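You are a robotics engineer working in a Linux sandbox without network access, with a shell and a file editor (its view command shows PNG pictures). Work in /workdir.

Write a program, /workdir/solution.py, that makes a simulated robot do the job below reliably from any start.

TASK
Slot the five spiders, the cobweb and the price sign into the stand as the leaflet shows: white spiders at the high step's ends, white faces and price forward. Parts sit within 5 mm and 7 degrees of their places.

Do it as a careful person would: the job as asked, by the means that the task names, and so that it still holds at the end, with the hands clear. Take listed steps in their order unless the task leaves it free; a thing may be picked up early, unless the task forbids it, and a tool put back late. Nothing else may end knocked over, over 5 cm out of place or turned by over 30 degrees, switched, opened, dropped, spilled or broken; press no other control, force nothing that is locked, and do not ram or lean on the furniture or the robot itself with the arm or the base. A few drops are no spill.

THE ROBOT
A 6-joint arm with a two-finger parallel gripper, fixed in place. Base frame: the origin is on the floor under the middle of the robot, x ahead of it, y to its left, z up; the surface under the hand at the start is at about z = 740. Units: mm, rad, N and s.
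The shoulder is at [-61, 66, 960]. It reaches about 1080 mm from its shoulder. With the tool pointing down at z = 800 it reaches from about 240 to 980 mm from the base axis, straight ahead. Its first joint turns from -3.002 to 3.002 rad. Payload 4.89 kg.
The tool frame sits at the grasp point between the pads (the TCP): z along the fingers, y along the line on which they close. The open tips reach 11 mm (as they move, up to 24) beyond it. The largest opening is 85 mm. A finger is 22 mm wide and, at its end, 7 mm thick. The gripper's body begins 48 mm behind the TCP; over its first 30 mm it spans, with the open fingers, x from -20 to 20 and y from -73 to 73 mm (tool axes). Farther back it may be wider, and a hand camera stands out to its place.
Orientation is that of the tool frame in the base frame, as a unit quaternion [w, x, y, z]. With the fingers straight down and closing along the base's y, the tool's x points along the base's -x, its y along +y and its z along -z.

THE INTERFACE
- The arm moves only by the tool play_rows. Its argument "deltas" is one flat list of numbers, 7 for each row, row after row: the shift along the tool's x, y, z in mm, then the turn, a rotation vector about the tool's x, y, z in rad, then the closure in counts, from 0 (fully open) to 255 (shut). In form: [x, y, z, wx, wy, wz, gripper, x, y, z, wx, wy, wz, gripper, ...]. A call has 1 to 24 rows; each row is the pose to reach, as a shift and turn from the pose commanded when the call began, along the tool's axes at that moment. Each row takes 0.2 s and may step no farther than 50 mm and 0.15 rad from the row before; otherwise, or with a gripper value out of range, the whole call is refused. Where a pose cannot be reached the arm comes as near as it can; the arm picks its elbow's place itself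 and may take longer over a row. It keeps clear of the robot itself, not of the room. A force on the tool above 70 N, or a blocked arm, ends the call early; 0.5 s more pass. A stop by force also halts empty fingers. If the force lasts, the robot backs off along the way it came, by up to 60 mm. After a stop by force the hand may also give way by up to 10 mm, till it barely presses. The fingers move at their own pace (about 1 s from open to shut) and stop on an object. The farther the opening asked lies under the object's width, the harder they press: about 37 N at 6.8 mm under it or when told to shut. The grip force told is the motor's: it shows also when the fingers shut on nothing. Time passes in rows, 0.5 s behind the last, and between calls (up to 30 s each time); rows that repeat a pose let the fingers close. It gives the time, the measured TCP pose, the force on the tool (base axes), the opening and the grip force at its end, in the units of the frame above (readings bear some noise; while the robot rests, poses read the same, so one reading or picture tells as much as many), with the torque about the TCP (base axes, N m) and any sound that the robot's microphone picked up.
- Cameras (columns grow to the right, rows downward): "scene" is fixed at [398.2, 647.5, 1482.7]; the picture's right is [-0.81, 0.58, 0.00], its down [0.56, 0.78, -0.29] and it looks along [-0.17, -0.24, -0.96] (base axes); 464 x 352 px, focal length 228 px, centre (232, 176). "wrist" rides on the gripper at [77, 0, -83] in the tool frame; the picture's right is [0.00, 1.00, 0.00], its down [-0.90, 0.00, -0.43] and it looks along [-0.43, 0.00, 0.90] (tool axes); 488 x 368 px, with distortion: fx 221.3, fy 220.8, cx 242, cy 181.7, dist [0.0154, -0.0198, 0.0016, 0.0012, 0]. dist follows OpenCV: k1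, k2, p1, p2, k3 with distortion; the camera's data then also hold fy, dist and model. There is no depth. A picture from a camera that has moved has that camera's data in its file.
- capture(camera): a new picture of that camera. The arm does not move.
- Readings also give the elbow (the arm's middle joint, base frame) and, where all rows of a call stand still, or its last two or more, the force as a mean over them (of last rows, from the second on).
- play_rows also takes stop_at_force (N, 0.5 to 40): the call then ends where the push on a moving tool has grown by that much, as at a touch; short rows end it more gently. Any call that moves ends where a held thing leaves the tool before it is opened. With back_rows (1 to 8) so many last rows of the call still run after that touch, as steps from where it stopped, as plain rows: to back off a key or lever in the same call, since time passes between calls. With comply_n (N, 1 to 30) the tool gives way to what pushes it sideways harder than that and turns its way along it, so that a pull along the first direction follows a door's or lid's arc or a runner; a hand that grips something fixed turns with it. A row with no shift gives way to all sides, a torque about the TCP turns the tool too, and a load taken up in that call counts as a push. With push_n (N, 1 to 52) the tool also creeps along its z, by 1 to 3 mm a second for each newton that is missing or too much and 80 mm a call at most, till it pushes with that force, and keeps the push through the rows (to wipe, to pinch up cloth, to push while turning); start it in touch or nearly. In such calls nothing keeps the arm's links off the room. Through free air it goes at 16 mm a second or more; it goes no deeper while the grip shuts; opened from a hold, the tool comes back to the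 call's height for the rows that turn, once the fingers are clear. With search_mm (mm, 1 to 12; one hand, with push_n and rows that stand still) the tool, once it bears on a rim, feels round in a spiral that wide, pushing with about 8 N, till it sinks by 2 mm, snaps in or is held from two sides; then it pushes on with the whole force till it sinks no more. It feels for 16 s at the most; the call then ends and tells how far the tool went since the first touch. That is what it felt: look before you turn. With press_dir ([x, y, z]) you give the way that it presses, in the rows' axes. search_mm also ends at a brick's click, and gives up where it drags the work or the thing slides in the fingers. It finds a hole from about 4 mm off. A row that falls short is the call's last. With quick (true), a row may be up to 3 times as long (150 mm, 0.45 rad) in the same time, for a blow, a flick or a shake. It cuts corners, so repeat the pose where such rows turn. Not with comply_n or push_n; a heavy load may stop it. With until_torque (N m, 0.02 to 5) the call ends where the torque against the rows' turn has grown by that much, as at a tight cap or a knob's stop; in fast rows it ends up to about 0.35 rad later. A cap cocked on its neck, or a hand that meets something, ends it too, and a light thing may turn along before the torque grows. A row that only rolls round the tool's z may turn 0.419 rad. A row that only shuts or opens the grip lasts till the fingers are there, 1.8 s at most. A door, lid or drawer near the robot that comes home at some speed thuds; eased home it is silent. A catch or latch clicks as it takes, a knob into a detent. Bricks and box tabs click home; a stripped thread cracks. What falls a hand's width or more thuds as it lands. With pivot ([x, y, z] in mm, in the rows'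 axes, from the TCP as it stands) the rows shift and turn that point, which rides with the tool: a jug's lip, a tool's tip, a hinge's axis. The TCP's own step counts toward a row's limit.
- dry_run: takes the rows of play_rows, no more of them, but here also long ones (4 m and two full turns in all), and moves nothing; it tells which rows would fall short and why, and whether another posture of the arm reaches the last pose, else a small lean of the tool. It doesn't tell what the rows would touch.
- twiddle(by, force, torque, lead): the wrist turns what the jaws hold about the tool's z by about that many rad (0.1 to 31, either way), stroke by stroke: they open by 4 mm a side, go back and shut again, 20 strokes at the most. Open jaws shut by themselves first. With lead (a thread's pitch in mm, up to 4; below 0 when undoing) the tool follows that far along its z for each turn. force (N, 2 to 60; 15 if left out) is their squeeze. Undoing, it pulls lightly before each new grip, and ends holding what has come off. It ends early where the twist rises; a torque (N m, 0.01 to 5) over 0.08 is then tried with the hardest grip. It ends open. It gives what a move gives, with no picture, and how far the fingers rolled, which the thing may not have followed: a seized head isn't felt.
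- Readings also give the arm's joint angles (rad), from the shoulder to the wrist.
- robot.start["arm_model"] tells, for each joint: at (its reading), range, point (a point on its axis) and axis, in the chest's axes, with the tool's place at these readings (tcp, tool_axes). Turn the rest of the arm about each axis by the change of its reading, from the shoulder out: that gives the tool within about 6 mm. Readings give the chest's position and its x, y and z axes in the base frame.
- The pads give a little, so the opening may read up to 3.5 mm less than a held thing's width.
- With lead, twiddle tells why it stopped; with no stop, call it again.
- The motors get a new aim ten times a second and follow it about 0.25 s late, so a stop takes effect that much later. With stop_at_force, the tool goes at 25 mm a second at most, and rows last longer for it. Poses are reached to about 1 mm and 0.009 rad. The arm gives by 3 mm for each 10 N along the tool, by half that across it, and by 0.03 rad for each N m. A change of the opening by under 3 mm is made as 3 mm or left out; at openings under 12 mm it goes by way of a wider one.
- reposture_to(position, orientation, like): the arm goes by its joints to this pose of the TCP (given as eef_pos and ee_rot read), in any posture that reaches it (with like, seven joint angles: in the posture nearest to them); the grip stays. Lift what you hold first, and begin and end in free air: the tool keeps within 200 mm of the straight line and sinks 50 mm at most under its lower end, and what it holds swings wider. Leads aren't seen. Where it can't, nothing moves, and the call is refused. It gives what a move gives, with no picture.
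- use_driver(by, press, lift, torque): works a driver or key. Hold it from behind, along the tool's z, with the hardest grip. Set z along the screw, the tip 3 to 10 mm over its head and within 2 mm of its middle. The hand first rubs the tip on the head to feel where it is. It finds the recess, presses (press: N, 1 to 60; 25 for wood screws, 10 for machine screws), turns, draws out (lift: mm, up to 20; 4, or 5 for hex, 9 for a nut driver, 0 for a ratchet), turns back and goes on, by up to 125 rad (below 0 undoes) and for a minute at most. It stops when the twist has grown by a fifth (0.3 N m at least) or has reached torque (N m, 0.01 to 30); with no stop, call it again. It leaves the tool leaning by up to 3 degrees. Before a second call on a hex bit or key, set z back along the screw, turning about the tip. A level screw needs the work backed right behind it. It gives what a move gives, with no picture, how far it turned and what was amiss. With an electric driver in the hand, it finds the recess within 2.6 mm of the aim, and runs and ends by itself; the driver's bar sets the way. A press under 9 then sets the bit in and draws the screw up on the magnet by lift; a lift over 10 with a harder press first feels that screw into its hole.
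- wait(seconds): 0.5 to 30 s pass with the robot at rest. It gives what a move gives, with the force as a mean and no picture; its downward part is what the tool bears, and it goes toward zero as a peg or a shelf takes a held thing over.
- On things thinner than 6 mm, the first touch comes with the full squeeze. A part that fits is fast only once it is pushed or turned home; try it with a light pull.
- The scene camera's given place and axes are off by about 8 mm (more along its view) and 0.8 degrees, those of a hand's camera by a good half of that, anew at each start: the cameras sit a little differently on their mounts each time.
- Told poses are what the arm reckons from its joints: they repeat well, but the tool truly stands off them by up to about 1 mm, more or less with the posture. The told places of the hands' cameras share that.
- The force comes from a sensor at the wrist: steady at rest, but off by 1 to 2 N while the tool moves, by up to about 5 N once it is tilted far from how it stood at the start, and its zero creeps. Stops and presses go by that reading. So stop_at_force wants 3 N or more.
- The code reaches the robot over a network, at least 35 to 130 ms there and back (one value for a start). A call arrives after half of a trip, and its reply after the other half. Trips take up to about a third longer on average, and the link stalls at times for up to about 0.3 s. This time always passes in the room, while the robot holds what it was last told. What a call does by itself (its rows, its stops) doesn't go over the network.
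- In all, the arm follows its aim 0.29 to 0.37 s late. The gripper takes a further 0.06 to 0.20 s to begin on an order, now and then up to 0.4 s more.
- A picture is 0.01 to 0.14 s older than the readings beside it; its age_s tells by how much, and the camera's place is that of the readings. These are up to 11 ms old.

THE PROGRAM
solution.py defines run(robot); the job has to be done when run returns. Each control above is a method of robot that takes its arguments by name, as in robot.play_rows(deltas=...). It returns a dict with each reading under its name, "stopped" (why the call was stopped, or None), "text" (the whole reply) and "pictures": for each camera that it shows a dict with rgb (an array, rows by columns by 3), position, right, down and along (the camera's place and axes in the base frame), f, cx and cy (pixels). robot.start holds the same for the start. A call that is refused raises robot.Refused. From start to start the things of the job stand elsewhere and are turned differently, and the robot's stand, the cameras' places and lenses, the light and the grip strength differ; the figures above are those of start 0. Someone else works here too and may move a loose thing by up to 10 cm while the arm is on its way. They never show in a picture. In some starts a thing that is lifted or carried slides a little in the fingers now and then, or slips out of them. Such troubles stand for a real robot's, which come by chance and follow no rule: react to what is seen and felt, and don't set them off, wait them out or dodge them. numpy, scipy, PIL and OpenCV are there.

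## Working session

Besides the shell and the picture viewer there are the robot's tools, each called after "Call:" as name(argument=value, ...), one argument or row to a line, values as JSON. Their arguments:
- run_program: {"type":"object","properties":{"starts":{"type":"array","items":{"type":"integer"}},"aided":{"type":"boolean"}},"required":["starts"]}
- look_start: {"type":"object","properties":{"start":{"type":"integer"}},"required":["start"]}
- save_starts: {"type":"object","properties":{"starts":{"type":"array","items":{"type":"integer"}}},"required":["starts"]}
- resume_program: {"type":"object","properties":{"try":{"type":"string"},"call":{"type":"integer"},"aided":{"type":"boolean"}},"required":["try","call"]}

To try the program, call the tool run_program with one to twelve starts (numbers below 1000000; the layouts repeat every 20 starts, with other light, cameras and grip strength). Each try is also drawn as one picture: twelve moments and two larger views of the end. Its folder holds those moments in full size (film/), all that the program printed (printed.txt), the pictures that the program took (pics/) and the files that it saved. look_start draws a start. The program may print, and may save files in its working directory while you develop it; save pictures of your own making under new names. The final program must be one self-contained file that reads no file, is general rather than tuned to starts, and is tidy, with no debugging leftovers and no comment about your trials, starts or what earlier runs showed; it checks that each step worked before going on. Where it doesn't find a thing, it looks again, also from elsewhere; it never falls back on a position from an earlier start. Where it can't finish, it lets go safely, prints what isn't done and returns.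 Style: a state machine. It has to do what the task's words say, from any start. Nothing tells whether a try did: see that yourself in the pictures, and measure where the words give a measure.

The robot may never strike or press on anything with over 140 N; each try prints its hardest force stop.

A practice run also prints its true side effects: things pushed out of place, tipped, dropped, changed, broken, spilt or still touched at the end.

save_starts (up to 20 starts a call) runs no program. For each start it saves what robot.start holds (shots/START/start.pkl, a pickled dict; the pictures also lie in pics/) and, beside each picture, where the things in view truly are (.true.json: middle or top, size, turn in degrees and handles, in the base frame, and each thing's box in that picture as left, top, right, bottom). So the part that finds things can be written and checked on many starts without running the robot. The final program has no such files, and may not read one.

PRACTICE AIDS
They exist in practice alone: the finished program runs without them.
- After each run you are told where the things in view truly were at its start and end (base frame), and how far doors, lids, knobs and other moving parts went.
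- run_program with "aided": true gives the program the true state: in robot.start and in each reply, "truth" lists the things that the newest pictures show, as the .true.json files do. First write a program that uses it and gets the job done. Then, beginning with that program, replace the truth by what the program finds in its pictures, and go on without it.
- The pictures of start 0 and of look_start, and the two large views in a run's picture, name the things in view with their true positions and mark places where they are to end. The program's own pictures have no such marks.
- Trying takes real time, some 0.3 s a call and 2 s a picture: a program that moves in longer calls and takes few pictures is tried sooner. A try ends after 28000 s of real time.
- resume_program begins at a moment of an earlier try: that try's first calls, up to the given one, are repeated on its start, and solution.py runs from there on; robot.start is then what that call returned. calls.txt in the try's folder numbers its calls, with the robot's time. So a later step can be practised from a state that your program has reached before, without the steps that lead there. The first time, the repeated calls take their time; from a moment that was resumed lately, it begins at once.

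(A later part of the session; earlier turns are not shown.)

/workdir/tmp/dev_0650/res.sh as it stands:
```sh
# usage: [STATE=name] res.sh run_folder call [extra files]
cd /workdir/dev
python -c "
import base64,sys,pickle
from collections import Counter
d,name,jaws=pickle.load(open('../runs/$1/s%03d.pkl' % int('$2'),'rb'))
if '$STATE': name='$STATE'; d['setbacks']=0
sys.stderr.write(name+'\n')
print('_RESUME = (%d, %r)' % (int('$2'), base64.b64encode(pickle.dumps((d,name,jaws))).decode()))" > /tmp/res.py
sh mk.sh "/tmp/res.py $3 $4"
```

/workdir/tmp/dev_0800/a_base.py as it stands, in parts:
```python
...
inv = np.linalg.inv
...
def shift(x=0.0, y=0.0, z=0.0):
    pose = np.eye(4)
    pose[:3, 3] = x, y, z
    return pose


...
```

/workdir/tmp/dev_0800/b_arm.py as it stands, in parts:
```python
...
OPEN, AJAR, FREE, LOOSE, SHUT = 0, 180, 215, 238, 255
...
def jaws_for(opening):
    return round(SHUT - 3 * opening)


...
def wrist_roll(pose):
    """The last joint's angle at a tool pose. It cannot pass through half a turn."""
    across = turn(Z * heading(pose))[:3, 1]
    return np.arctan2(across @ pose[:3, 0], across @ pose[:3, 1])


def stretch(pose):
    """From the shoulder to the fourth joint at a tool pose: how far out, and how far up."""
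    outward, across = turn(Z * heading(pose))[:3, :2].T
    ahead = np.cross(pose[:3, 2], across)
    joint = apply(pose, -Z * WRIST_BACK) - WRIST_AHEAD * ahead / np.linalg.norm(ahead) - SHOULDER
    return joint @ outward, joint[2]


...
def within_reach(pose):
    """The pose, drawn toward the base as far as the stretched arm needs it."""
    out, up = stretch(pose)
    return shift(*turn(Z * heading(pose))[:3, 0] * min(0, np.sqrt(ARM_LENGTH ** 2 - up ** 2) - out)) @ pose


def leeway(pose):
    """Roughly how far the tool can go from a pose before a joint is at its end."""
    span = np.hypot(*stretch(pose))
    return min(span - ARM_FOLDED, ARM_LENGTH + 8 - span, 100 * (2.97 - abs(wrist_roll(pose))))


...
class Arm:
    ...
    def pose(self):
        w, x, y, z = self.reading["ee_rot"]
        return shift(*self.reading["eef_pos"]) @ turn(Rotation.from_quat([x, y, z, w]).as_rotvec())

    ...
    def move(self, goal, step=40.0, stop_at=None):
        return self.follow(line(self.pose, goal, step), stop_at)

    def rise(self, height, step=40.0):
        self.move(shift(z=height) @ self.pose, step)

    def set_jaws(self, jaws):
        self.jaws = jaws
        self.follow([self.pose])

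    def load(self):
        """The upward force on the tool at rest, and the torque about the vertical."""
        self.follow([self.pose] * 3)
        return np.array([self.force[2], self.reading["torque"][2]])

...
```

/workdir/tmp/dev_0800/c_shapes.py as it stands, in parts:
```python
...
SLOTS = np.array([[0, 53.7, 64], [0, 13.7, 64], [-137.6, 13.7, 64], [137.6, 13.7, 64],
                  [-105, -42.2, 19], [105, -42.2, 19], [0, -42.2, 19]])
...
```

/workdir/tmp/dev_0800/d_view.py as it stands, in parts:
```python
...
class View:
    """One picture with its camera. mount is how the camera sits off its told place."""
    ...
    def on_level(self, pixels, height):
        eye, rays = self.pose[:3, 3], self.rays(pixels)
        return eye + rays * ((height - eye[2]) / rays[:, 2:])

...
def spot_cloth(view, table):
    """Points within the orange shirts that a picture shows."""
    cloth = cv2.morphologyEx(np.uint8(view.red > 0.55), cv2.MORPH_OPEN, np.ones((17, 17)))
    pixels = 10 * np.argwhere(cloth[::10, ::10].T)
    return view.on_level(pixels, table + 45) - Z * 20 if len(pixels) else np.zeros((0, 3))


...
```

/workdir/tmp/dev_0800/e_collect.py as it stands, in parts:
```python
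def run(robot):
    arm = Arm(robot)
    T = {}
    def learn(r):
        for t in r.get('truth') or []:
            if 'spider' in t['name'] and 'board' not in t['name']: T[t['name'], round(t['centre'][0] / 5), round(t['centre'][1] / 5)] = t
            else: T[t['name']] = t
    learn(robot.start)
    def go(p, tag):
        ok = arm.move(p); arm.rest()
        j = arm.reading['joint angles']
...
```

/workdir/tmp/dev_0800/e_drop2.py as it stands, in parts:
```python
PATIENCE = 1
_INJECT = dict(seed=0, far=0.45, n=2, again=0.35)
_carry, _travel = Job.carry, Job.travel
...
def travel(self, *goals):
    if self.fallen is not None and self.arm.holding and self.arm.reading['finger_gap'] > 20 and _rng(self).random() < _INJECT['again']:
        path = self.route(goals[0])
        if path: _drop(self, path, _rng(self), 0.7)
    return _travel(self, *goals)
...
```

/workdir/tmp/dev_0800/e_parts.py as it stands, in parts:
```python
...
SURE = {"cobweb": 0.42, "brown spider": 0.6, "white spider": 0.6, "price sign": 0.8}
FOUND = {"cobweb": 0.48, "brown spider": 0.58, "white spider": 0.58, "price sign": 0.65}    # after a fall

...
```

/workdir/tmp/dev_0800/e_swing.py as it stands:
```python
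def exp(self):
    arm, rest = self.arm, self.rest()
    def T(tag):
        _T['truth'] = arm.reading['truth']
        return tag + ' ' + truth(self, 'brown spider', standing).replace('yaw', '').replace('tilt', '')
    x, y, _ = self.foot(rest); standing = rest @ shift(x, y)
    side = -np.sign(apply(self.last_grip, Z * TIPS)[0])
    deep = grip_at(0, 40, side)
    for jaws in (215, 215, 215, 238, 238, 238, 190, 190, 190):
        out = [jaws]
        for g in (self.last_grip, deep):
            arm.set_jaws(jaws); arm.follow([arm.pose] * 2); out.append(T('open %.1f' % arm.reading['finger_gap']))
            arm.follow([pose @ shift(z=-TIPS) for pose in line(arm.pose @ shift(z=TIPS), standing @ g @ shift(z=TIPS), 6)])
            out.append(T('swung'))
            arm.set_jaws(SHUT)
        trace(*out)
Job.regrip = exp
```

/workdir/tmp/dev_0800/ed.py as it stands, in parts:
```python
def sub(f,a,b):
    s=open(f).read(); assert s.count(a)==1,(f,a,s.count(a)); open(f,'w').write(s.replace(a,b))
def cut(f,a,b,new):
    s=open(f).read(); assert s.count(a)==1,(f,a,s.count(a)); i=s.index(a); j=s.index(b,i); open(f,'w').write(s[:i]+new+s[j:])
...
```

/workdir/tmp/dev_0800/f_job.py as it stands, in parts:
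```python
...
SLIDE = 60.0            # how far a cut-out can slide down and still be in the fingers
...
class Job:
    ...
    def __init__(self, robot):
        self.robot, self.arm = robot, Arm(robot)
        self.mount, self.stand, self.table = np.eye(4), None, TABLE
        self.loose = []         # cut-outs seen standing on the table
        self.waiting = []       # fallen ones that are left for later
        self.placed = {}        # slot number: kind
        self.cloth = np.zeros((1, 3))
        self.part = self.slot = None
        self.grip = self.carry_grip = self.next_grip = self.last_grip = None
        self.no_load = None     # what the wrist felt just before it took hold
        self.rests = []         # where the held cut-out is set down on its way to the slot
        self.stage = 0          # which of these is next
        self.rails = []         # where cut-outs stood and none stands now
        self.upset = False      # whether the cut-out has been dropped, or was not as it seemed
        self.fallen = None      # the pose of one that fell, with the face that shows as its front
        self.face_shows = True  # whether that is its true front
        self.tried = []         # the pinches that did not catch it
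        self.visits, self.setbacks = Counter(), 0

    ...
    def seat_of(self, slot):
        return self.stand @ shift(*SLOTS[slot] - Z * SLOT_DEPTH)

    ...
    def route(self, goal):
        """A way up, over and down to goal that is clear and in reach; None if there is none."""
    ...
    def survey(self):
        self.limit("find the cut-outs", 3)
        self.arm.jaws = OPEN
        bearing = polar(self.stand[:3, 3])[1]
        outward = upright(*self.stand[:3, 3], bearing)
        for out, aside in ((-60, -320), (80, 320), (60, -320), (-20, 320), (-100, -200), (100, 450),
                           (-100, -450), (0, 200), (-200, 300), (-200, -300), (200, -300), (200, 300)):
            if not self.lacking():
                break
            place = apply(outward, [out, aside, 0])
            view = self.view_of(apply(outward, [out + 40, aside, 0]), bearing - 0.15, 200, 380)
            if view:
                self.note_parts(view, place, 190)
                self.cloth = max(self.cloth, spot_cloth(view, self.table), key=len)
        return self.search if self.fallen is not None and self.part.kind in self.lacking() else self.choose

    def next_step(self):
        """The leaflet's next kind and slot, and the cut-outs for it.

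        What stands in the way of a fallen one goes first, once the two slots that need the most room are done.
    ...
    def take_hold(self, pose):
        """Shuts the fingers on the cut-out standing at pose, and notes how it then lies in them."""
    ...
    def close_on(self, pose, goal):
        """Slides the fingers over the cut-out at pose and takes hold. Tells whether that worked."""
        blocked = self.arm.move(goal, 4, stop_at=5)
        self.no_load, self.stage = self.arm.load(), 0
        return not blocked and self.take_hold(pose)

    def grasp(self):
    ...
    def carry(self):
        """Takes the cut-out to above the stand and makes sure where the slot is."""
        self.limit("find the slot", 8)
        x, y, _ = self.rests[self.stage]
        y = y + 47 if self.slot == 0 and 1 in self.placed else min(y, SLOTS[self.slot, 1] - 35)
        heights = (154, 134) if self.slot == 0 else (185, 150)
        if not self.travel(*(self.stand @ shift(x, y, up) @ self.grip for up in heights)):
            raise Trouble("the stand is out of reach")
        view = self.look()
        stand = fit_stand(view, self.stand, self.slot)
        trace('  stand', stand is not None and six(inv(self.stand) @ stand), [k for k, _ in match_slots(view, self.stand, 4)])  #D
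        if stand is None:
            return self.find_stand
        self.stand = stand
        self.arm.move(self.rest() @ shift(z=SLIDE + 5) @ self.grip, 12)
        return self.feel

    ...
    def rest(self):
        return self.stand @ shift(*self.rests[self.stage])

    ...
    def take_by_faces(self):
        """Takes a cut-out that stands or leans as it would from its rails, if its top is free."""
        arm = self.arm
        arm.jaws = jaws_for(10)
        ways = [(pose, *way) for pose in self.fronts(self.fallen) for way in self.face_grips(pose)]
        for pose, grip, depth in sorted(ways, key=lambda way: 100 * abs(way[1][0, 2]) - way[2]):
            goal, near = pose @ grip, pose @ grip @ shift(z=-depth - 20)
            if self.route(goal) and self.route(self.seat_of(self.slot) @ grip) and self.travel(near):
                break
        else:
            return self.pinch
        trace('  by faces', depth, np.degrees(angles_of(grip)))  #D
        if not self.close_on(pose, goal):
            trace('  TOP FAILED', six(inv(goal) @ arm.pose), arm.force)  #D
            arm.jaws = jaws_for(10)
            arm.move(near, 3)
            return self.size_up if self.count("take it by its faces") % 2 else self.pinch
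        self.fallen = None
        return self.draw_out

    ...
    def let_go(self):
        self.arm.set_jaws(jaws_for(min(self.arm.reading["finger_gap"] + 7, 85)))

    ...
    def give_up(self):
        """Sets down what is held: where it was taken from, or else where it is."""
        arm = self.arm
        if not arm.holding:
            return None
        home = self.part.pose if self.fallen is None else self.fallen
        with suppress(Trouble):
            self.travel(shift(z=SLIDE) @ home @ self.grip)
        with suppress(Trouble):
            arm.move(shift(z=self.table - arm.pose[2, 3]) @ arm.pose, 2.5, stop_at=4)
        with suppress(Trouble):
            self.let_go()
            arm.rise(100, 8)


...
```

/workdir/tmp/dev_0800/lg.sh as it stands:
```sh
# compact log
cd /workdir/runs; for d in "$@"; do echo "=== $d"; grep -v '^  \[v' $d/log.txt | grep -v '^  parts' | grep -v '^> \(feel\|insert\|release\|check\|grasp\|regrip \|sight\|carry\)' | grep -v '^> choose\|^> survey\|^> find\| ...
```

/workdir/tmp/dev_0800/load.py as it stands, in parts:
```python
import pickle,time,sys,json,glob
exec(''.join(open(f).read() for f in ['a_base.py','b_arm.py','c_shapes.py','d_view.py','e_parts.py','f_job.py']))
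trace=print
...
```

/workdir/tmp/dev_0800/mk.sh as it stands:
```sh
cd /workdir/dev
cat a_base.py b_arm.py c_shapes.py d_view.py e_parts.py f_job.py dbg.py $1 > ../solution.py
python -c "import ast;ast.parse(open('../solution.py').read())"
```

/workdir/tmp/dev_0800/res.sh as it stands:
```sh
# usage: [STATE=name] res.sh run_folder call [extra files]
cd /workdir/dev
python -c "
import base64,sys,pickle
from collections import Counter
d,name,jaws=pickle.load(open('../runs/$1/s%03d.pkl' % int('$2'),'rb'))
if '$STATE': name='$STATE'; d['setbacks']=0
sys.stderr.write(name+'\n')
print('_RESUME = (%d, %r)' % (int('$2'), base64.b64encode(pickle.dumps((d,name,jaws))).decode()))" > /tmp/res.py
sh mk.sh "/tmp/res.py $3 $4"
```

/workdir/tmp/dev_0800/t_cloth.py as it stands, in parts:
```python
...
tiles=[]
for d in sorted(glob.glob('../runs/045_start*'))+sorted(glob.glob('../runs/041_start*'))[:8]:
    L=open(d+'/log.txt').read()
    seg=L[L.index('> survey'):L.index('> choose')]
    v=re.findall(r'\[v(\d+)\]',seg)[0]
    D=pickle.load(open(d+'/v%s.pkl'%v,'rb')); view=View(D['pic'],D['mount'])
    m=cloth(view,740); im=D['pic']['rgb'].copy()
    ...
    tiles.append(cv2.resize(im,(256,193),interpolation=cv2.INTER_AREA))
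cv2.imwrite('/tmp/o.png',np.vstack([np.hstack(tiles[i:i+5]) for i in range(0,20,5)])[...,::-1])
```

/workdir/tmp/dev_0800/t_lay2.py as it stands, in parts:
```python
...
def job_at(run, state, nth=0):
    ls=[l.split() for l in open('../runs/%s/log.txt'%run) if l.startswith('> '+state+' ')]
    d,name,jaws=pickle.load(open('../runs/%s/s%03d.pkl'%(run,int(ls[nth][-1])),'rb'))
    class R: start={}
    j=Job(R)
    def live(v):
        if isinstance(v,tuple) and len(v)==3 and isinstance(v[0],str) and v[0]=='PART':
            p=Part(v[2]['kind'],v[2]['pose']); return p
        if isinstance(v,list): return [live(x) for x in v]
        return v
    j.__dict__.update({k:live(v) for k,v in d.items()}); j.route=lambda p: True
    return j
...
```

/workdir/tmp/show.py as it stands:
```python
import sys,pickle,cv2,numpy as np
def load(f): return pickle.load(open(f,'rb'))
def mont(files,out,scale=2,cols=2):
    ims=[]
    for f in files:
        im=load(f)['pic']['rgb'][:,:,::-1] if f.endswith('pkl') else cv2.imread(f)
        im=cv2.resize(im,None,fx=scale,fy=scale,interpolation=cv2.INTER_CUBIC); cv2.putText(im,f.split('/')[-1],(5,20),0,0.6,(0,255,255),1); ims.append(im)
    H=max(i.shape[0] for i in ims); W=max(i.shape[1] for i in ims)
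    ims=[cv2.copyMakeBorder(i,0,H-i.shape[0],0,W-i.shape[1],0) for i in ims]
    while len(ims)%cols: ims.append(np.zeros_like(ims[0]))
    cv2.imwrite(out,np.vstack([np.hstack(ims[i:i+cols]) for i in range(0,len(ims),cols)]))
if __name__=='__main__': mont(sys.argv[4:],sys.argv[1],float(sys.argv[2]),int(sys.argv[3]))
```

View /workdir/tmp/a.png

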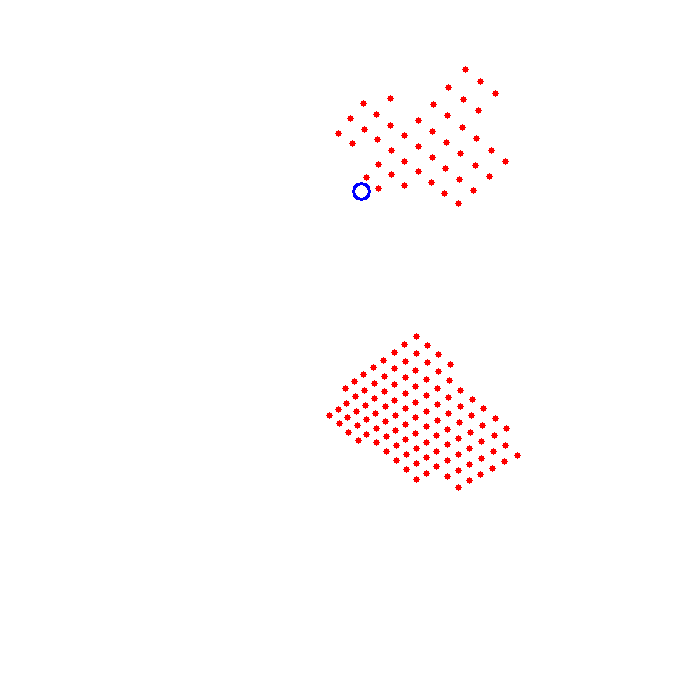

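```bash
cd /workdir/dev; cat > /tmp/q.py <<'E'
exec(open('load.py').read())
import glob, re, json
for n in (44,51,58,61,65,66,67,70):
  v=pickle.load(open('../runs/054_start200/v%03d.pkl'%n,'rb'))
  print(n,[(t['centre'],t['top_z']) for t in v['truth'] if t['name']=='orange t-shirt'])
tops=[]
for f in sorted(glob.glob('../shots/*/pics/*scene.true.json')):
    T=json.load(open(f)); T=T if isinstance(T,list) else T.get('things',T)
    tops+= [t['top_z']-740 for t in T if t['name']=='orange t-shirt']
print(tops)
for d in sorted(glob.glob('../runs/054_start*'))+sorted(glob.glob('../runs/041_start*')):
    L=open(d+'/log.txt').read()
    seg=L[L.index('> survey'):L.index('> choose')]
    out=[]
    for v in re.findall(r'\[v(\d+)\]',seg):
        D=pickle.load(open(d+'/v%s.pkl'%v,'rb')); view=View(D['pic'],D['mount'])
        m=cv2.morphologyEx(np.uint8(view.red > 0.55), cv2.MORPH_OPEN, np.ones((17, 17)))
        cs,_=cv2.findContours(m,cv2.RETR_EXTERNAL,cv2.CHAIN_APPROX_NONE)
        for c in cs:
            p=view.on_level(c[:,0],785)[:,:2].astype(np.float32); A=cv2.contourArea(p)
            if A<3000: continue
            mm=np.zeros_like(m); cv2.drawContours(mm,[c],-1,1,-1); mm=cv2.erode(mm&m,np.ones((7,7)))
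            lg=np.log(cv2.GaussianBlur(view.rgb[...,0],(0,0),1))[mm>0]
            r=cv2.minAreaRect(p)
            T=[t for t in D['truth'] or [] if 'shirt' in t['name']]
            nm=min(T,key=lambda t:np.linalg.norm(t['centre'][:2]-p.mean(0)))['name'][0] if T else '?'
            out.append('%s A%d fill%.2f sd%.2f'%(nm,A/1000,A/r[1][0]/r[1][1],np.subtract(*np.percentile(lg,[90,10]))))
    print(d[-12:],' | '.join(out))
E
python /tmp/q.py
```

```text
44 [([748.0, 380.0, 771.0], 847.0)]
51 [([755.0, 377.0, 770.0], 845.0)]
58 [([757.0, 377.0, 770.0], 842.0)]
61 [([757.0, 377.0, 770.0], 842.0)]
65 [([754.0, 361.0, 767.0], 820.0)]
66 [([754.0, 361.0, 767.0], 820.0)]
67 [([754.0, 361.0, 767.0], 820.0)]
70 [([754.0, 361.0, 767.0], 820.0)]
[111.0, 111.0, 111.0]
054_start200 o A19 fill0.59 sd0.36 | f A22 fill0.64 sd0.29 | o A17 fill0.66 sd0.36 | f A17 fill0.79 sd0.27 | ? A6 fill0.82 sd0.05 | ? A6 fill0.86 sd0.34 | ? A18 fill0.54 sd0.62
054_start201 f A20 fill0.59 sd0.39 | f A15 fill0.57 sd0.39 | o A19 fill0.66 sd0.39 | f A20 fill0.58 sd0.31
054_start202 o A21 fill0.65 sd0.50 | f A23 fill0.65 sd0.27 | o A19 fill0.69 sd0.38 | f A13 fill0.82 sd0.33 | ? A7 fill0.82 sd0.31 | ? A15 fill0.59 sd0.70
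054_start203 o A22 fill0.63 sd0.36 | f A19 fill0.56 sd0.26 | o A14 fill0.65 sd0.44 | f A23 fill0.64 sd0.28 | ? A15 fill0.60 sd0.35 | ? A13 fill0.44 sd0.69
054_start205 f A24 fill0.76 sd0.56 | f A18 fill0.57 sd0.21 | o A20 fill0.74 sd0.65 | f A23 fill0.70 sd0.22 | f A24 fill0.64 sd0.39 | f A17 fill0.54 sd0.41
054_start206 o A22 fill0.68 sd0.35 | f A19 fill0.55 sd0.35 | o A20 fill0.68 sd0.43 | f A22 fill0.63 sd0.34 | ? A16 fill0.59 sd0.30 | ? A12 fill0.45 sd0.78
054_start207 o A22 fill0.65 sd0.34 | f A19 fill0.57 sd0.32 | o A15 fill0.59 sd0.60 | f A22 fill0.63 sd0.33 | ? A8 fill0.66 sd0.37 | ? A13 fill0.43 sd0.77
054_start208 o A21 fill0.70 sd0.35 | f A19 fill0.56 sd0.36 | o A13 fill0.61 sd0.63 | f A18 fill0.66 sd0.47 | ? A7 fill0.79 sd0.95
054_start209 o A21 fill0.68 sd0.39 | f A19 fill0.57 sd0.29 | o A14 fill0.66 sd0.50 | f A22 fill0.66 sd0.28 | ? A15 fill0.62 sd0.40 | ? A18 fill0.52 sd0.57
054_start210 o A18 fill0.64 sd0.41 | f A21 fill0.61 sd0.30 | o A17 fill0.64 sd0.36 | f A12 fill0.81 sd0.32 | ? A14 fill0.58 sd0.71
041_start120 o A20 fill0.64 sd0.43 | f A22 fill0.65 sd0.28 | o A18 fill0.67 sd0.36 | f A17 fill0.77 sd0.27 | ? A4 fill0.86 sd0.04 | ? A5 fill0.87 sd0.34 | ? A17 fill0.57 sd0.64
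041_start121 f A18 fill0.78 sd0.38 | f A13 fill0.51 sd0.46 | o A19 fill0.65 sd0.38 | f A20 fill0.58 sd0.33
041_start122 o A16 fill0.65 sd0.45 | f A23 fill0.67 sd0.27 | o A17 fill0.65 sd0.34 | f A15 fill0.83 sd0.31 | ? A3 fill0.77 sd0.29 | ? A15 fill0.54 sd0.67
041_start124 o A20 fill0.64 sd0.41 | f A19 fill0.59 sd0.32 | o A18 fill0.67 sd0.41 | f A21 fill0.72 sd0.29 | ? A17 fill0.59 sd0.35 | ? A18 fill0.53 sd0.61
041_start127 o A22 fill0.65 sd0.34 | f A19 fill0.57 sd0.32 | o A17 fill0.60 sd0.64 | f A21 fill0.63 sd0.34 | ? A12 fill0.59 sd0.34 | ? A11 fill0.49 sd0.85
041_start129 o A21 fill0.70 sd0.40 | f A19 fill0.56 sd0.27 | o A13 fill0.63 sd0.51 | f A22 fill0.62 sd0.28 | ? A13 fill0.56 sd0.32 | ? A13 fill0.42 sd0.67
041_start130 o A18 fill0.64 sd0.43 | f A23 fill0.66 sd0.31 | o A17 fill0.62 sd0.38 | f A12 fill0.80 sd0.36 | ? A14 fill0.61 sd0.70
041_start136 o A22 fill0.65 sd0.35 | f A19 fill0.57 sd0.28
```

```bash
cd /workdir/dev; cat > /tmp/q.py <<'E'
exec(open('load.py').read())
import glob, re, json
O,F=[],[]; tiles=[]
for d in sorted(glob.glob('../runs/054_start*'))+sorted(glob.glob('../runs/041_start*'))+sorted(glob.glob('../runs/040_start*')):
    L=open(d+'/log.txt').read()
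    seg=L[L.index('> survey'):L.index('> choose')]
    best=None
    for v in re.findall(r'\[v(\d+)\]',seg):
        D=pickle.load(open(d+'/v%s.pkl'%v,'rb')); view=View(D['pic'],D['mount'])
        m=cv2.morphologyEx(np.uint8(view.red > 0.55), cv2.MORPH_OPEN, np.ones((17, 17)))
        if best is None or m.sum()>best[0].sum(): best=m,view,D
    m,view,D=best
    n,lab=cv2.connectedComponents(m); out=[]
    lg=np.log(cv2.GaussianBlur(view.rgb[...,0],(0,0),1))
    for k in range(1,n):
        mm=cv2.erode(np.uint8(lab==k),np.ones((9,9)))>0
        if mm.sum()<100: continue
        p=view.on_level(np.argwhere(mm.T).mean(0),785)[0,:2]
        T=[t for t in D['truth'] or [] if 'shirt' in t['name']]
        if not T: continue
        nm=min(T,key=lambda t:np.linalg.norm(t['centre'][:2]-p))['name'][0]
        g=np.hypot(*np.gradient(lg))[mm]
        out.append('%s n%d g%.3f mad%.3f'%(nm,mm.sum(),np.median(g),np.median(np.abs(lg[mm]-np.median(lg[mm])))))
    print(d[-12:],' | '.join(out))
    im=D['pic']['rgb'].copy(); cs,_=cv2.findContours(m,cv2.RETR_LIST,cv2.CHAIN_APPROX_NONE); cv2.drawContours(im,cs,-1,(0,255,0),1); tiles.append(im)
cv2.imwrite('/tmp/o.png',np.vstack([np.hstack(tiles[i:i+3]) for i in range(0,6,3)])[...,::-1])
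E
python /tmp/q.py; cd ../runs/054_start200;  python /workdir/tmp/show.py /workdir/tmp/a.png 1.0 3 film/07* film/08* film/09* v064.pkl v065.pkl film/11*
```

```text
054_start200 f n8912 g0.011 mad0.044 | o n3253 g0.022 mad0.094
054_start201 f n5516 g0.011 mad0.066 | f n167 g0.007 mad0.010 | o n2376 g0.024 mad0.135
054_start202 f n8618 g0.010 mad0.049 | o n2850 g0.025 mad0.133
054_start203 f n9103 g0.010 mad0.045 | o n2217 g0.024 mad0.124 | o n230 g0.019 mad0.055
054_start205 f n8227 g0.009 mad0.046 | o n2896 g0.028 mad0.183
054_start206 f n6825 g0.011 mad0.058 | o n2926 g0.025 mad0.122
054_start207 f n8960 g0.011 mad0.049 | o n2481 g0.025 mad0.138
054_start208 f n7563 g0.011 mad0.066 | o n2064 g0.024 mad0.122
054_start209 f n9306 g0.010 mad0.044 | o n2124 g0.025 mad0.137
054_start210 f n8105 g0.011 mad0.062 | f n380 g0.008 mad0.014 | o n2211 g0.022 mad0.127
041_start120 f n8986 g0.011 mad0.046 | o n3564 g0.023 mad0.096
041_start121 f n5756 g0.013 mad0.069 | f n168 g0.008 mad0.014 | o n2512 g0.024 mad0.135
041_start122 f n8160 g0.011 mad0.041 | o n1990 g0.022 mad0.103 | o n137 g0.058 mad0.082
041_start124 f n9794 g0.010 mad0.053 | o n3247 g0.024 mad0.089
041_start127 f n9123 g0.011 mad0.053 | o n2837 g0.025 mad0.162
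041_start129 f n8776 g0.010 mad0.045 | o n1894 g0.024 mad0.140 | o n198 g0.033 mad0.060
041_start130 f n132 g0.005 mad0.008 | f n8854 g0.010 mad0.065 | o n2414 g0.022 mad0.128
041_start136 f n5008 g0.010 mad0.061 | f n135 g0.007 mad0.015 | o n2526 g0.022 mad0.087
040_start100 f n8894 g0.011 mad0.049 | o n3409 g0.024 mad0.099
040_start101 f n5782 g0.012 mad0.068 | f n271 g0.008 mad0.011 | o n2213 g0.023 mad0.120
040_start102 f n8614 g0.010 mad0.058 | o n3666 g0.022 mad0.097
040_start103 f n4592 g0.013 mad0.057 | o n2188 g0.025 mad0.090
040_start104 f n10017 g0.010 mad0.042 | o n3636 g0.022 mad0.106
040_start106 f n6358 g0.011 mad0.056 | f n295 g0.007 mad0.011 | o n2814 g0.024 mad0.110
```

View /tmp/o.png

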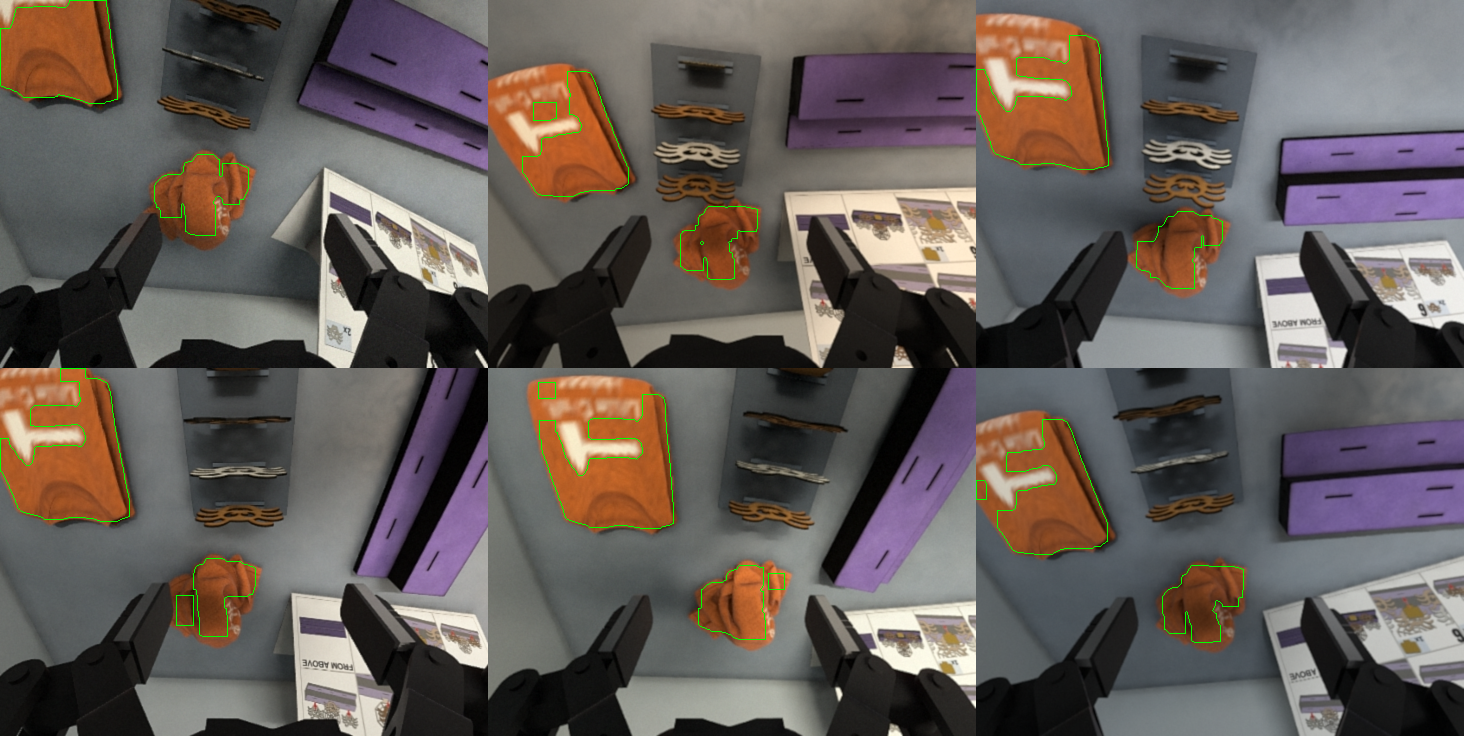

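View /workdir/tmp/a.png

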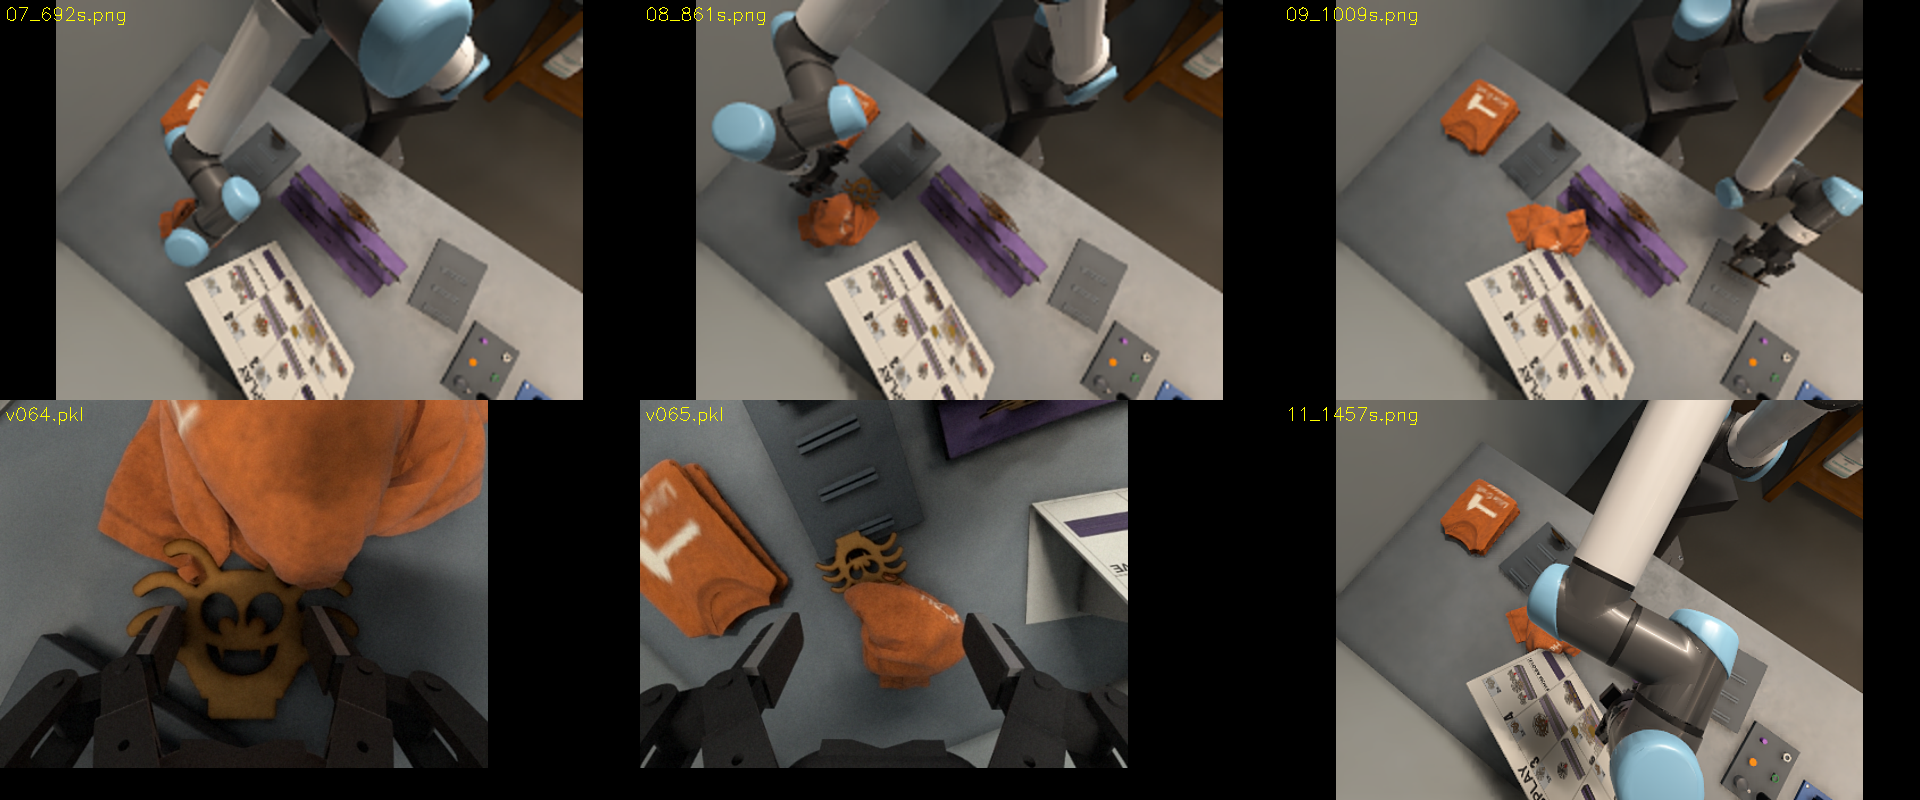

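```bash
cd /workdir/dev; cat ed.py; cat > /tmp/e.py <<'E'
from ed import *
sub('d_view.py','''    """Points within the orange shirts that a picture shows."""
    cloth = cv2.morphologyEx(np.uint8(view.red > 0.55), cv2.MORPH_OPEN, np.ones((17, 17)))
    pixels = 10 * np.argwhere(cloth[::10, ::10].T)
    return view.on_level(pixels, table + 45) - Z * 20 if len(pixels) else np.zeros((0, 3))
''','''    """Points within the orange shirts that a picture shows. One with many creases is taken for a heap."""
    cloth = cv2.morphologyEx(np.uint8(view.red > 0.55), cv2.MORPH_CLOSE, np.ones((3, 3)))
    count, shirts = cv2.connectedComponents(cv2.morphologyEx(cloth, cv2.MORPH_OPEN, np.ones((17, 17))))
    creases = np.hypot(*np.gradient(np.log(cv2.GaussianBlur(view.rgb[..., 0], (0, 0), 1))))
    points = [np.zeros((0, 3))]
    for shirt in (shirts == number for number in range(1, count)):
        base = view.on_level(10 * np.argwhere(shirt[::10, ::10].T), table + 45) - Z * 20
        layers = ((1, 0), (0.85, 30), (0.65, 60), (0.35, 85)) if np.median(creases[shirt]) > 0.019 else [(1, 0)]
        points += [base * share + base.mean(0) * (1 - share) + Z * height for share, height in layers]
    return np.vstack(points)
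''')
sub('e_parts.py','"price sign": 0.65}    # after','"price sign": 0.77}    # after')
sub(J,'''        blocked = self.arm.move(goal, 4, stop_at=5)
        self.no_load, self.stage = self.arm.load(), 0
        return not blocked and self.take_hold(pose)
''','''        self.no_load, self.stage = self.arm.load(), 0
        return not self.arm.move(goal, 4, stop_at=5) and self.take_hold(pose)
''')
sub(J,'''        self.no_load = None     # what the wrist felt just before it took hold''','''        self.no_load = None     # what the wrist felt in free air, just before it took hold''')
sub(J,'''        arm.set_jaws(SHUT)
        self.grip = inv(pose) @ arm.pose
        trace('  pinched',''','''        arm.set_jaws(jaws_for(width - 9))       # shut on nothing, the tips would dig into the table
        trace('  pinched',''')
sub(J,'''            return self.search
        arm.rise(15, 3)
''','''            return self.search
        arm.set_jaws(SHUT)
        self.grip = inv(pose) @ arm.pose
        arm.rise(15, 3)
''')
E
PYTHONPATH=. python /tmp/e.py
cat > /tmp/q.py <<'E'
exec(open('load.py').read())
import glob, re, json
for d in sorted(glob.glob('../runs/054_start*'))+sorted(glob.glob('../runs/053_start*'))+sorted(glob.glob('../runs/050_start*')):
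    L=open(d+'/log.txt').read()
    seg=L[L.index('> survey'):L.index('> choose')]
    best=None; row=[]
    for v in re.findall(r'\[v(\d+)\]',seg):
        D=pickle.load(open(d+'/v%s.pkl'%v,'rb')); view=View(D['pic'],D['mount'])
        c=spot_cloth(view,740)
        if best is None or len(c)>len(best[0]): best=c,view,D,v
        row.append(len(c))
    c,view,D,v=best
    cloth = cv2.morphologyEx(np.uint8(view.red > 0.55), cv2.MORPH_CLOSE, np.ones((3, 3)))
    count, shirts = cv2.connectedComponents(cv2.morphologyEx(cloth, cv2.MORPH_OPEN, np.ones((17, 17))))
    creases = np.hypot(*np.gradient(np.log(cv2.GaussianBlur(view.rgb[..., 0], (0, 0), 1))))
    T=[t['centre'] for t in D['truth'] or [] if t['name']=='orange t-shirt']
    print(d[-9:],row,[(int((shirts==k).sum()),round(float(np.median(creases[shirts==k])),3)) for k in range(1,count)], c[c[:,2]>840].mean(0).round() if (c[:,2]>840).any() else None, T)
E
sh mk.sh; python /tmp/q.py
```

```text
def sub(f,a,b):
    s=open(f).read(); assert s.count(a)==1,(f,a,s.count(a)); open(f,'w').write(s.replace(a,b))
def cut(f,a,b,new):
    s=open(f).read(); assert s.count(a)==1,(f,a,s.count(a)); i=s.index(a); j=s.index(b,i); open(f,'w').write(s[:i]+new+s[j:])
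J='f_job.py'
_start200 [264, 0, 316, 0, 172] [(10347, 0.012), (5379, 0.026)] [728. 359. 850.] [[749.0, 380.0, 772.0]]
_start201 [159, 0, 238, 0] [(7449, 0.012), (616, 0.007), (4089, 0.026)] [795. 216. 850.] [[819.0, 239.0, 772.0]]
_start202 [290, 0, 331, 0, 127] [(9270, 0.012), (5958, 0.024)] [796. 500. 850.] [[819.0, 521.0, 772.0]]
_start203 [213, 0, 308, 0, 157] [(12066, 0.011), (4656, 0.027)] [757. 324. 850.] [[784.0, 345.0, 772.0]]
_start205 [201, 12, 306, 0, 165] [(306, 0.005), (11277, 0.01), (4512, 0.029)] [704. 393. 850.] [[713.0, 415.0, 772.0]]
_start206 [204, 0, 293, 8, 137] [(9207, 0.011), (216, 0.008), (4637, 0.026)] [901. 327. 850.] [[925.0, 345.0, 772.0]]
_start207 [221, 0, 291, 0, 125] [(11380, 0.012), (4299, 0.028)] [819. 400. 850.] [[855.0, 415.0, 772.0]]
_start208 [212, 0, 234, 0, 152] [(9326, 0.011), (3438, 0.025)] [837. 436. 850.] [[890.0, 451.0, 772.0]]
_start209 [217, 0, 275, 0, 152] [(11997, 0.011), (3860, 0.03)] [719. 364. 850.] [[749.0, 380.0, 772.0]]
_start210 [260, 0, 303, 0, 76] [(8188, 0.013), (5619, 0.025)] [ 720. -210.  850.] [[748.0, -211.0, 772.0]]
start1024 [250, 0, 346, 0, 173] [(12399, 0.012), (5381, 0.028)] [758. 325. 850.] []
start1025 [178, 0, 255, 0, 134] [(289, 0.004), (11485, 0.011), (3770, 0.028)] [720. 396. 850.] []
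start1026 [195, 0, 285, 0, 195] [(8457, 0.013), (688, 0.008), (215, 0.01), (4608, 0.028)] [903. 327. 850.] []
start1027 [222, 0, 289, 0, 96] [(11346, 0.011), (4332, 0.029)] [825. 401. 850.] []
start1028 [200, 0, 242, 0, 96] [(8775, 0.012), (456, 0.006), (3335, 0.027)] [844. 437. 850.] []
start1029 [228, 0, 307, 0, 176] [(12051, 0.011), (4542, 0.03)] [721. 361. 850.] []
start1030 [251, 0, 292, 0, 69] [(9054, 0.012), (4940, 0.025)] [ 714. -209.  850.] []
start1031 [194, 0, 266, 0, 156, 0, 120, 16, 0] [(8325, 0.011), (394, 0.007), (188, 0.005), (4546, 0.026)] [944. 361. 850.] []
start1032 [200, 0, 260, 0, 135] [(9570, 0.012), (4079, 0.025)] [836. 322. 850.] []
start1033 [241, 0, 281, 0, 80] [(8981, 0.012), (4705, 0.025)] [752. 396. 850.] []
start1034 [151, 16] [(3257, 0.012), (3178, 0.03)] [769. 318. 850.] []
start1035 [189, 0, 235] [(8016, 0.013), (615, 0.007), (3597, 0.026)] [851. 368. 850.] []
start1012 [186, 0, 261, 0, 128] [(9514, 0.013), (4360, 0.026)] [831. 326. 850.] []
start1013 [256, 0, 280, 0, 84] [(8764, 0.013), (4932, 0.026)] [750. 397. 850.] []
start1014 [139, 0] [(3695, 0.013), (2494, 0.033)] [769. 296. 850.] []
start1015 [193, 0, 250] [(8124, 0.014), (507, 0.007), (3882, 0.026)] [856. 368. 850.] []
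start1016 [215, 0] [(6339, 0.011), (3717, 0.025)] [739. 295. 850.] []
start1017 [259, 0, 299, 0, 106] [(9738, 0.011), (5086, 0.023)] [766. 393. 850.] []
start1018 [204, 0] [(5870, 0.011), (3434, 0.024)] [835. 392. 850.] []
start1019 [193, 0] [(5633, 0.013), (3608, 0.027)] [802. 353. 850.] []
start1020 [265, 0, 335, 0, 109] [(10620, 0.011), (5209, 0.026)] [725. 362. 850.] []
start1021 [160, 0, 269, 0] [(8007, 0.013), (659, 0.009), (189, 0.008), (4343, 0.027)] [799. 218. 850.] []
start1022 [285, 0, 314, 0, 119] [(9771, 0.013), (5527, 0.026)] [796. 500. 850.] []
start1023 [200, 0] [(5898, 0.012), (3708, 0.027)] [770. 323. 850.] []
```

```bash
cd /workdir/dev; cat t_lay2.py | head -16; cat > /tmp/q.py <<'E'
__name__='x'; exec(open('t_lay2.py').read())
j=job_at('054_start208','carry',-1)
x,y,_=j.rests[0]
for up in (154,134,114,54):
  for yy in (y,min(y,SLOTS[0,1]-35)):
    g=j.stand@shift(x,yy,up)@j.grip
    print(up,yy,np.hypot(*stretch(g)).round(),wrist_roll(g).round(2),leeway(g).round())
E
python /tmp/q.py
```

```text
exec(open('load.py').read())
def job_at(run, state, nth=0):
    ls=[l.split() for l in open('../runs/%s/log.txt'%run) if l.startswith('> '+state+' ')]
    d,name,jaws=pickle.load(open('../runs/%s/s%03d.pkl'%(run,int(ls[nth][-1])),'rb'))
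    class R: start={}
    j=Job(R)
    def live(v):
        if isinstance(v,tuple) and len(v)==3 and isinstance(v[0],str) and v[0]=='PART':
            p=Part(v[2]['kind'],v[2]['pose']); return p
        if isinstance(v,list): return [live(x) for x in v]
        return v
    j.__dict__.update({k:live(v) for k,v in d.items()}); j.route=lambda p: True
    return j
if __name__=='__main__':
  for run in ('040_start101','040_start106'):
    j=job_at(run,'pinch'); print(run,j.stand[:3,3],np.degrees(yaw_of(j.stand)),'fallen',j.fallen[:3,3],j.fallen[:3,2])
154 41.7 824.0 -0.27 -11.0
154 18.700000000000003 829.0 -0.29 -16.0
134 41.7 817.0 -0.27 -4.0
134 18.700000000000003 822.0 -0.29 -9.0
114 41.7 810.0 -0.27 3.0
114 18.700000000000003 815.0 -0.29 -2.0
54 41.7 792.0 -0.27 21.0
54 18.700000000000003 797.0 -0.29 16.0
```

```bash
cd /workdir/dev; cat > /tmp/e.py <<'E'
from ed import *
sub(J,'''        if not self.travel(*(self.stand @ shift(x, y, up) @ self.grip for up in heights)):''','''        if not self.travel(*(within_reach(self.stand @ shift(x, y, up) @ self.grip) for up in heights)):''')
sub(J,'''        self.arm.move(self.rest() @ shift(z=SLIDE + 5) @ self.grip, 12)''','''        self.arm.move(within_reach(self.rest() @ shift(z=SLIDE + 5) @ self.grip), 12)''')
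sub(J,'''            if self.route(goal) and self.route(self.seat_of(self.slot) @ grip) and self.travel(near):''','''            if self.route(goal) and self.route(self.stand @ shift(*self.rests[0]) @ grip) and self.travel(near):''')
cut(J,'''        """Sets down what is held: where''','''

def run(robot)''','''        """Sets down what is held, where it was taken from or else where it is, and lifts the hand clear."""
        arm = self.arm
        if arm.holding:
            home = self.part.pose if self.fallen is None else self.fallen
            with suppress(Trouble):
                self.travel(shift(z=SLIDE) @ home @ self.grip)
            with suppress(Trouble):
                arm.move(shift(z=self.table - arm.pose[2, 3]) @ arm.pose, 2.5, stop_at=4)
            with suppress(Trouble):
                self.let_go()
        with suppress(Trouble):
            arm.move(within_reach(shift(z=100) @ arm.pose), 8)
''')
sub(J,'''        self.no_load, self.stage = self.arm.load(), 0
''','''        self.no_load, self.stage = self.arm.load(), 0
        trace('  no load', self.no_load)  #D
''')
E
PYTHONPATH=. python /tmp/e.py; sh res.sh 054_start208 115 e_drop2.py
```

```text
take_by_faces
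```

Call:
resume_program(
  try="054_start208",
  call=115,
  aided=true,
)

```text
start 208: the program ran to its end; ended at 686 s after 254 calls; force stops 0; side effects: none; picture: runs/055_start208/film.png
truly, at the start (base frame, mm): stepped display stand middle [408.0, 556.0, 772.0], turned 78.0 degrees; brown display spider middle [172.0, 723.0, 803.0], turned -39.0 degrees; brown display spider middle [624.0, 228.0, 803.0], turned -54.0 degrees; brown display spider middle [722.0, 298.0, 803.0], turned -54.0 degrees; white display spider middle [210.0, 770.0, 803.0], turned -39.0 degrees; white display spider middle [673.0, 263.0, 803.0], turned -54.0 degrees; cobweb cutout middle [247.0, 814.0, 836.0], turned -39.0 degrees; price sign middle [575.0, 193.0, 782.0], turned -54.0 degrees; spider and cobweb board middle [191.0, 746.0, 751.0], turned -39.0 degrees
truly, at the end (base frame, mm): stepped display stand middle [408.0, 556.0, 772.0], turned 78.0 degrees; brown display spider middle [394.0, 559.0, 844.0], turned 78.0 degrees; brown display spider middle [624.0, 228.0, 803.0], turned -54.0 degrees; brown display spider middle [722.0, 298.0, 803.0], turned -54.0 degrees; white display spider middle [365.0, 424.0, 844.0], turned 78.0 degrees; white display spider middle [673.0, 263.0, 803.0], turned -54.0 degrees; cobweb cutout middle [355.0, 568.0, 877.0], turned -102.0 degrees; price sign middle [575.0, 193.0, 782.0], turned -54.0 degrees; spider and price board middle [648.0, 246.0, 751.0], turned -54.0 degrees
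carry: injected
All seven cut-outs are in their slots.
```

```bash
cd /workdir/dev; grep -v "cand\|\[v0" ../runs/055_start208/log.txt | head -24 | cut -c1-170; cat > /tmp/q.py <<'E'
exec(open('load.py').read())
import re
d='../runs/054_start200'
L=open(d+'/log.txt').read(); seg=L[L.index('> survey'):L.index('> choose')]
c=max((spot_cloth(View(D['pic'],D['mount']),741) for D in (pickle.load(open(d+'/v%s.pkl'%v,'rb')) for v in re.findall(r'\[v(\d+)\]',seg))),key=len)
s=pickle.load(open(d+'/s375.pkl','rb')); s[0]['cloth']=c; pickle.dump(s,open(d+'/s375.pkl','wb'))
E
sh mk.sh; python /tmp/q.py; sed "s/again=0.35/again=0.0/" e_drop2.py > /tmp/e_drop0.py; sh res.sh 054_start200 375 /tmp/e_drop0.py
```

```text
> take_by_faces 0 t 240.5 call 115
  by faces 33 [ -0. -45.   0.]
  no load [1.1  0.04]
  hold 3.1 21.6 [ 0.    0.48  0.   -0.18 -0.   -0.  ] [ 0.69  0.58 -0.74]
> draw_out 0 t 257.8 call 123
  pull -1.1 0.04
> carry 0 t 260.6 call 125
  stand False []
> find_stand 0 t 269.6 call 130
> carry 0 t 278.6 call 139
  stand [0.21 0.98 0.   0.   0.   0.63] [4]
> feel 0 t 284.9 call 144
  feel early -0.07 band None tips [ 23.14   0.   122.05] 
> regrip 0 t 292.9 call 146
  hold 2.7 21.9 [-0.    0.54  0.   -0.32  0.   -0.13] [0.86 0.28 0.6 ]
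> feel_again 0 t 299.0 call 150
  feel early -0.2 band 0.54 tips [ -0.27   0.   112.43] T [ 0.5 -0.  -0.8] yaw 179.8 tilt 90 h 165.0
> insert 0 t 301.9 call 153
  peck [0. 0.] [-0.08  0.39 -3.6 ] [-0.83  1.05  1.1 ]
  push [  0.1    0.45 -10.2 ] [-1.05  1.11  5.1 ]
> release 0 t 311.1 call 159
  released F [0.9 0.6 1.2]
> check 0 t 315.4 call 161
  seated 0 0.58 [-0.86 -0.   -0.42 -1.11  0.53 -0.  ] True T [ 0.9  0.9 -1. ] yaw 179.9 tilt 90 h 165.0pinch
```

Call:
resume_program(
  try="054_start200",
  call=375,
  aided=true,
)

```text
start 200: the program ran to its end; ended at 1120 s after 250 calls; force stops 0; side effects: none; picture: runs/056_start200/film.png
truly, at the start (base frame, mm): stepped display stand middle [332.0, 474.0, 772.0], turned 124.0 degrees; brown display spider middle [17.0, 661.0, 803.0], turned -40.0 degrees; brown display spider middle [517.0, 192.0, 803.0], turned -54.0 degrees; brown display spider middle [614.0, 262.0, 803.0], turned -54.0 degrees; white display spider middle [56.0, 707.0, 803.0], turned -40.0 degrees; white display spider middle [565.0, 227.0, 803.0], turned -54.0 degrees; cobweb cutout middle [93.0, 751.0, 836.0], turned -40.0 degrees; price sign middle [468.0, 157.0, 782.0], turned -54.0 degrees; spider and price board middle [541.0, 209.0, 751.0], turned -54.0 degrees; orange t-shirt middle [749.0, 380.0, 772.0], its own corners (two of the hem, then the upper outer ends) [[696.0, 321.0, 741.0], [741.0, 378.0, 741.0], [853.0, 345.0, 741.0], [656.0, 396.0, 741.0]], the middle of its top edge [824.0, 423.0, 745.0], 21% lying open; folded orange t-shirt middle [717.0, 32.0, 771.0], turned -44.0 degrees
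truly, at the end (base frame, mm): stepped display stand middle [332.0, 474.0, 772.0], turned 124.0 degrees; brown display spider middle [321.0, 466.0, 844.0], turned -57.0 degrees; brown display spider middle [309.0, 585.0, 799.0], turned 124.0 degrees; white display spider middle [244.0, 581.0, 844.0], turned 124.0 degrees; cobweb cutout middle [287.0, 444.0, 877.0], turned 124.0 degrees; price sign middle [467.0, 156.0, 782.0], turned -54.0 degrees; spider leaflet middle [526.0, 704.0, 873.0], turned -66.0 degrees; spider and cobweb board middle [36.0, 683.0, 751.0], turned -40.0 degrees
stand_up: it slipped out of the fingers
All seven cut-outs are in their slots.
```

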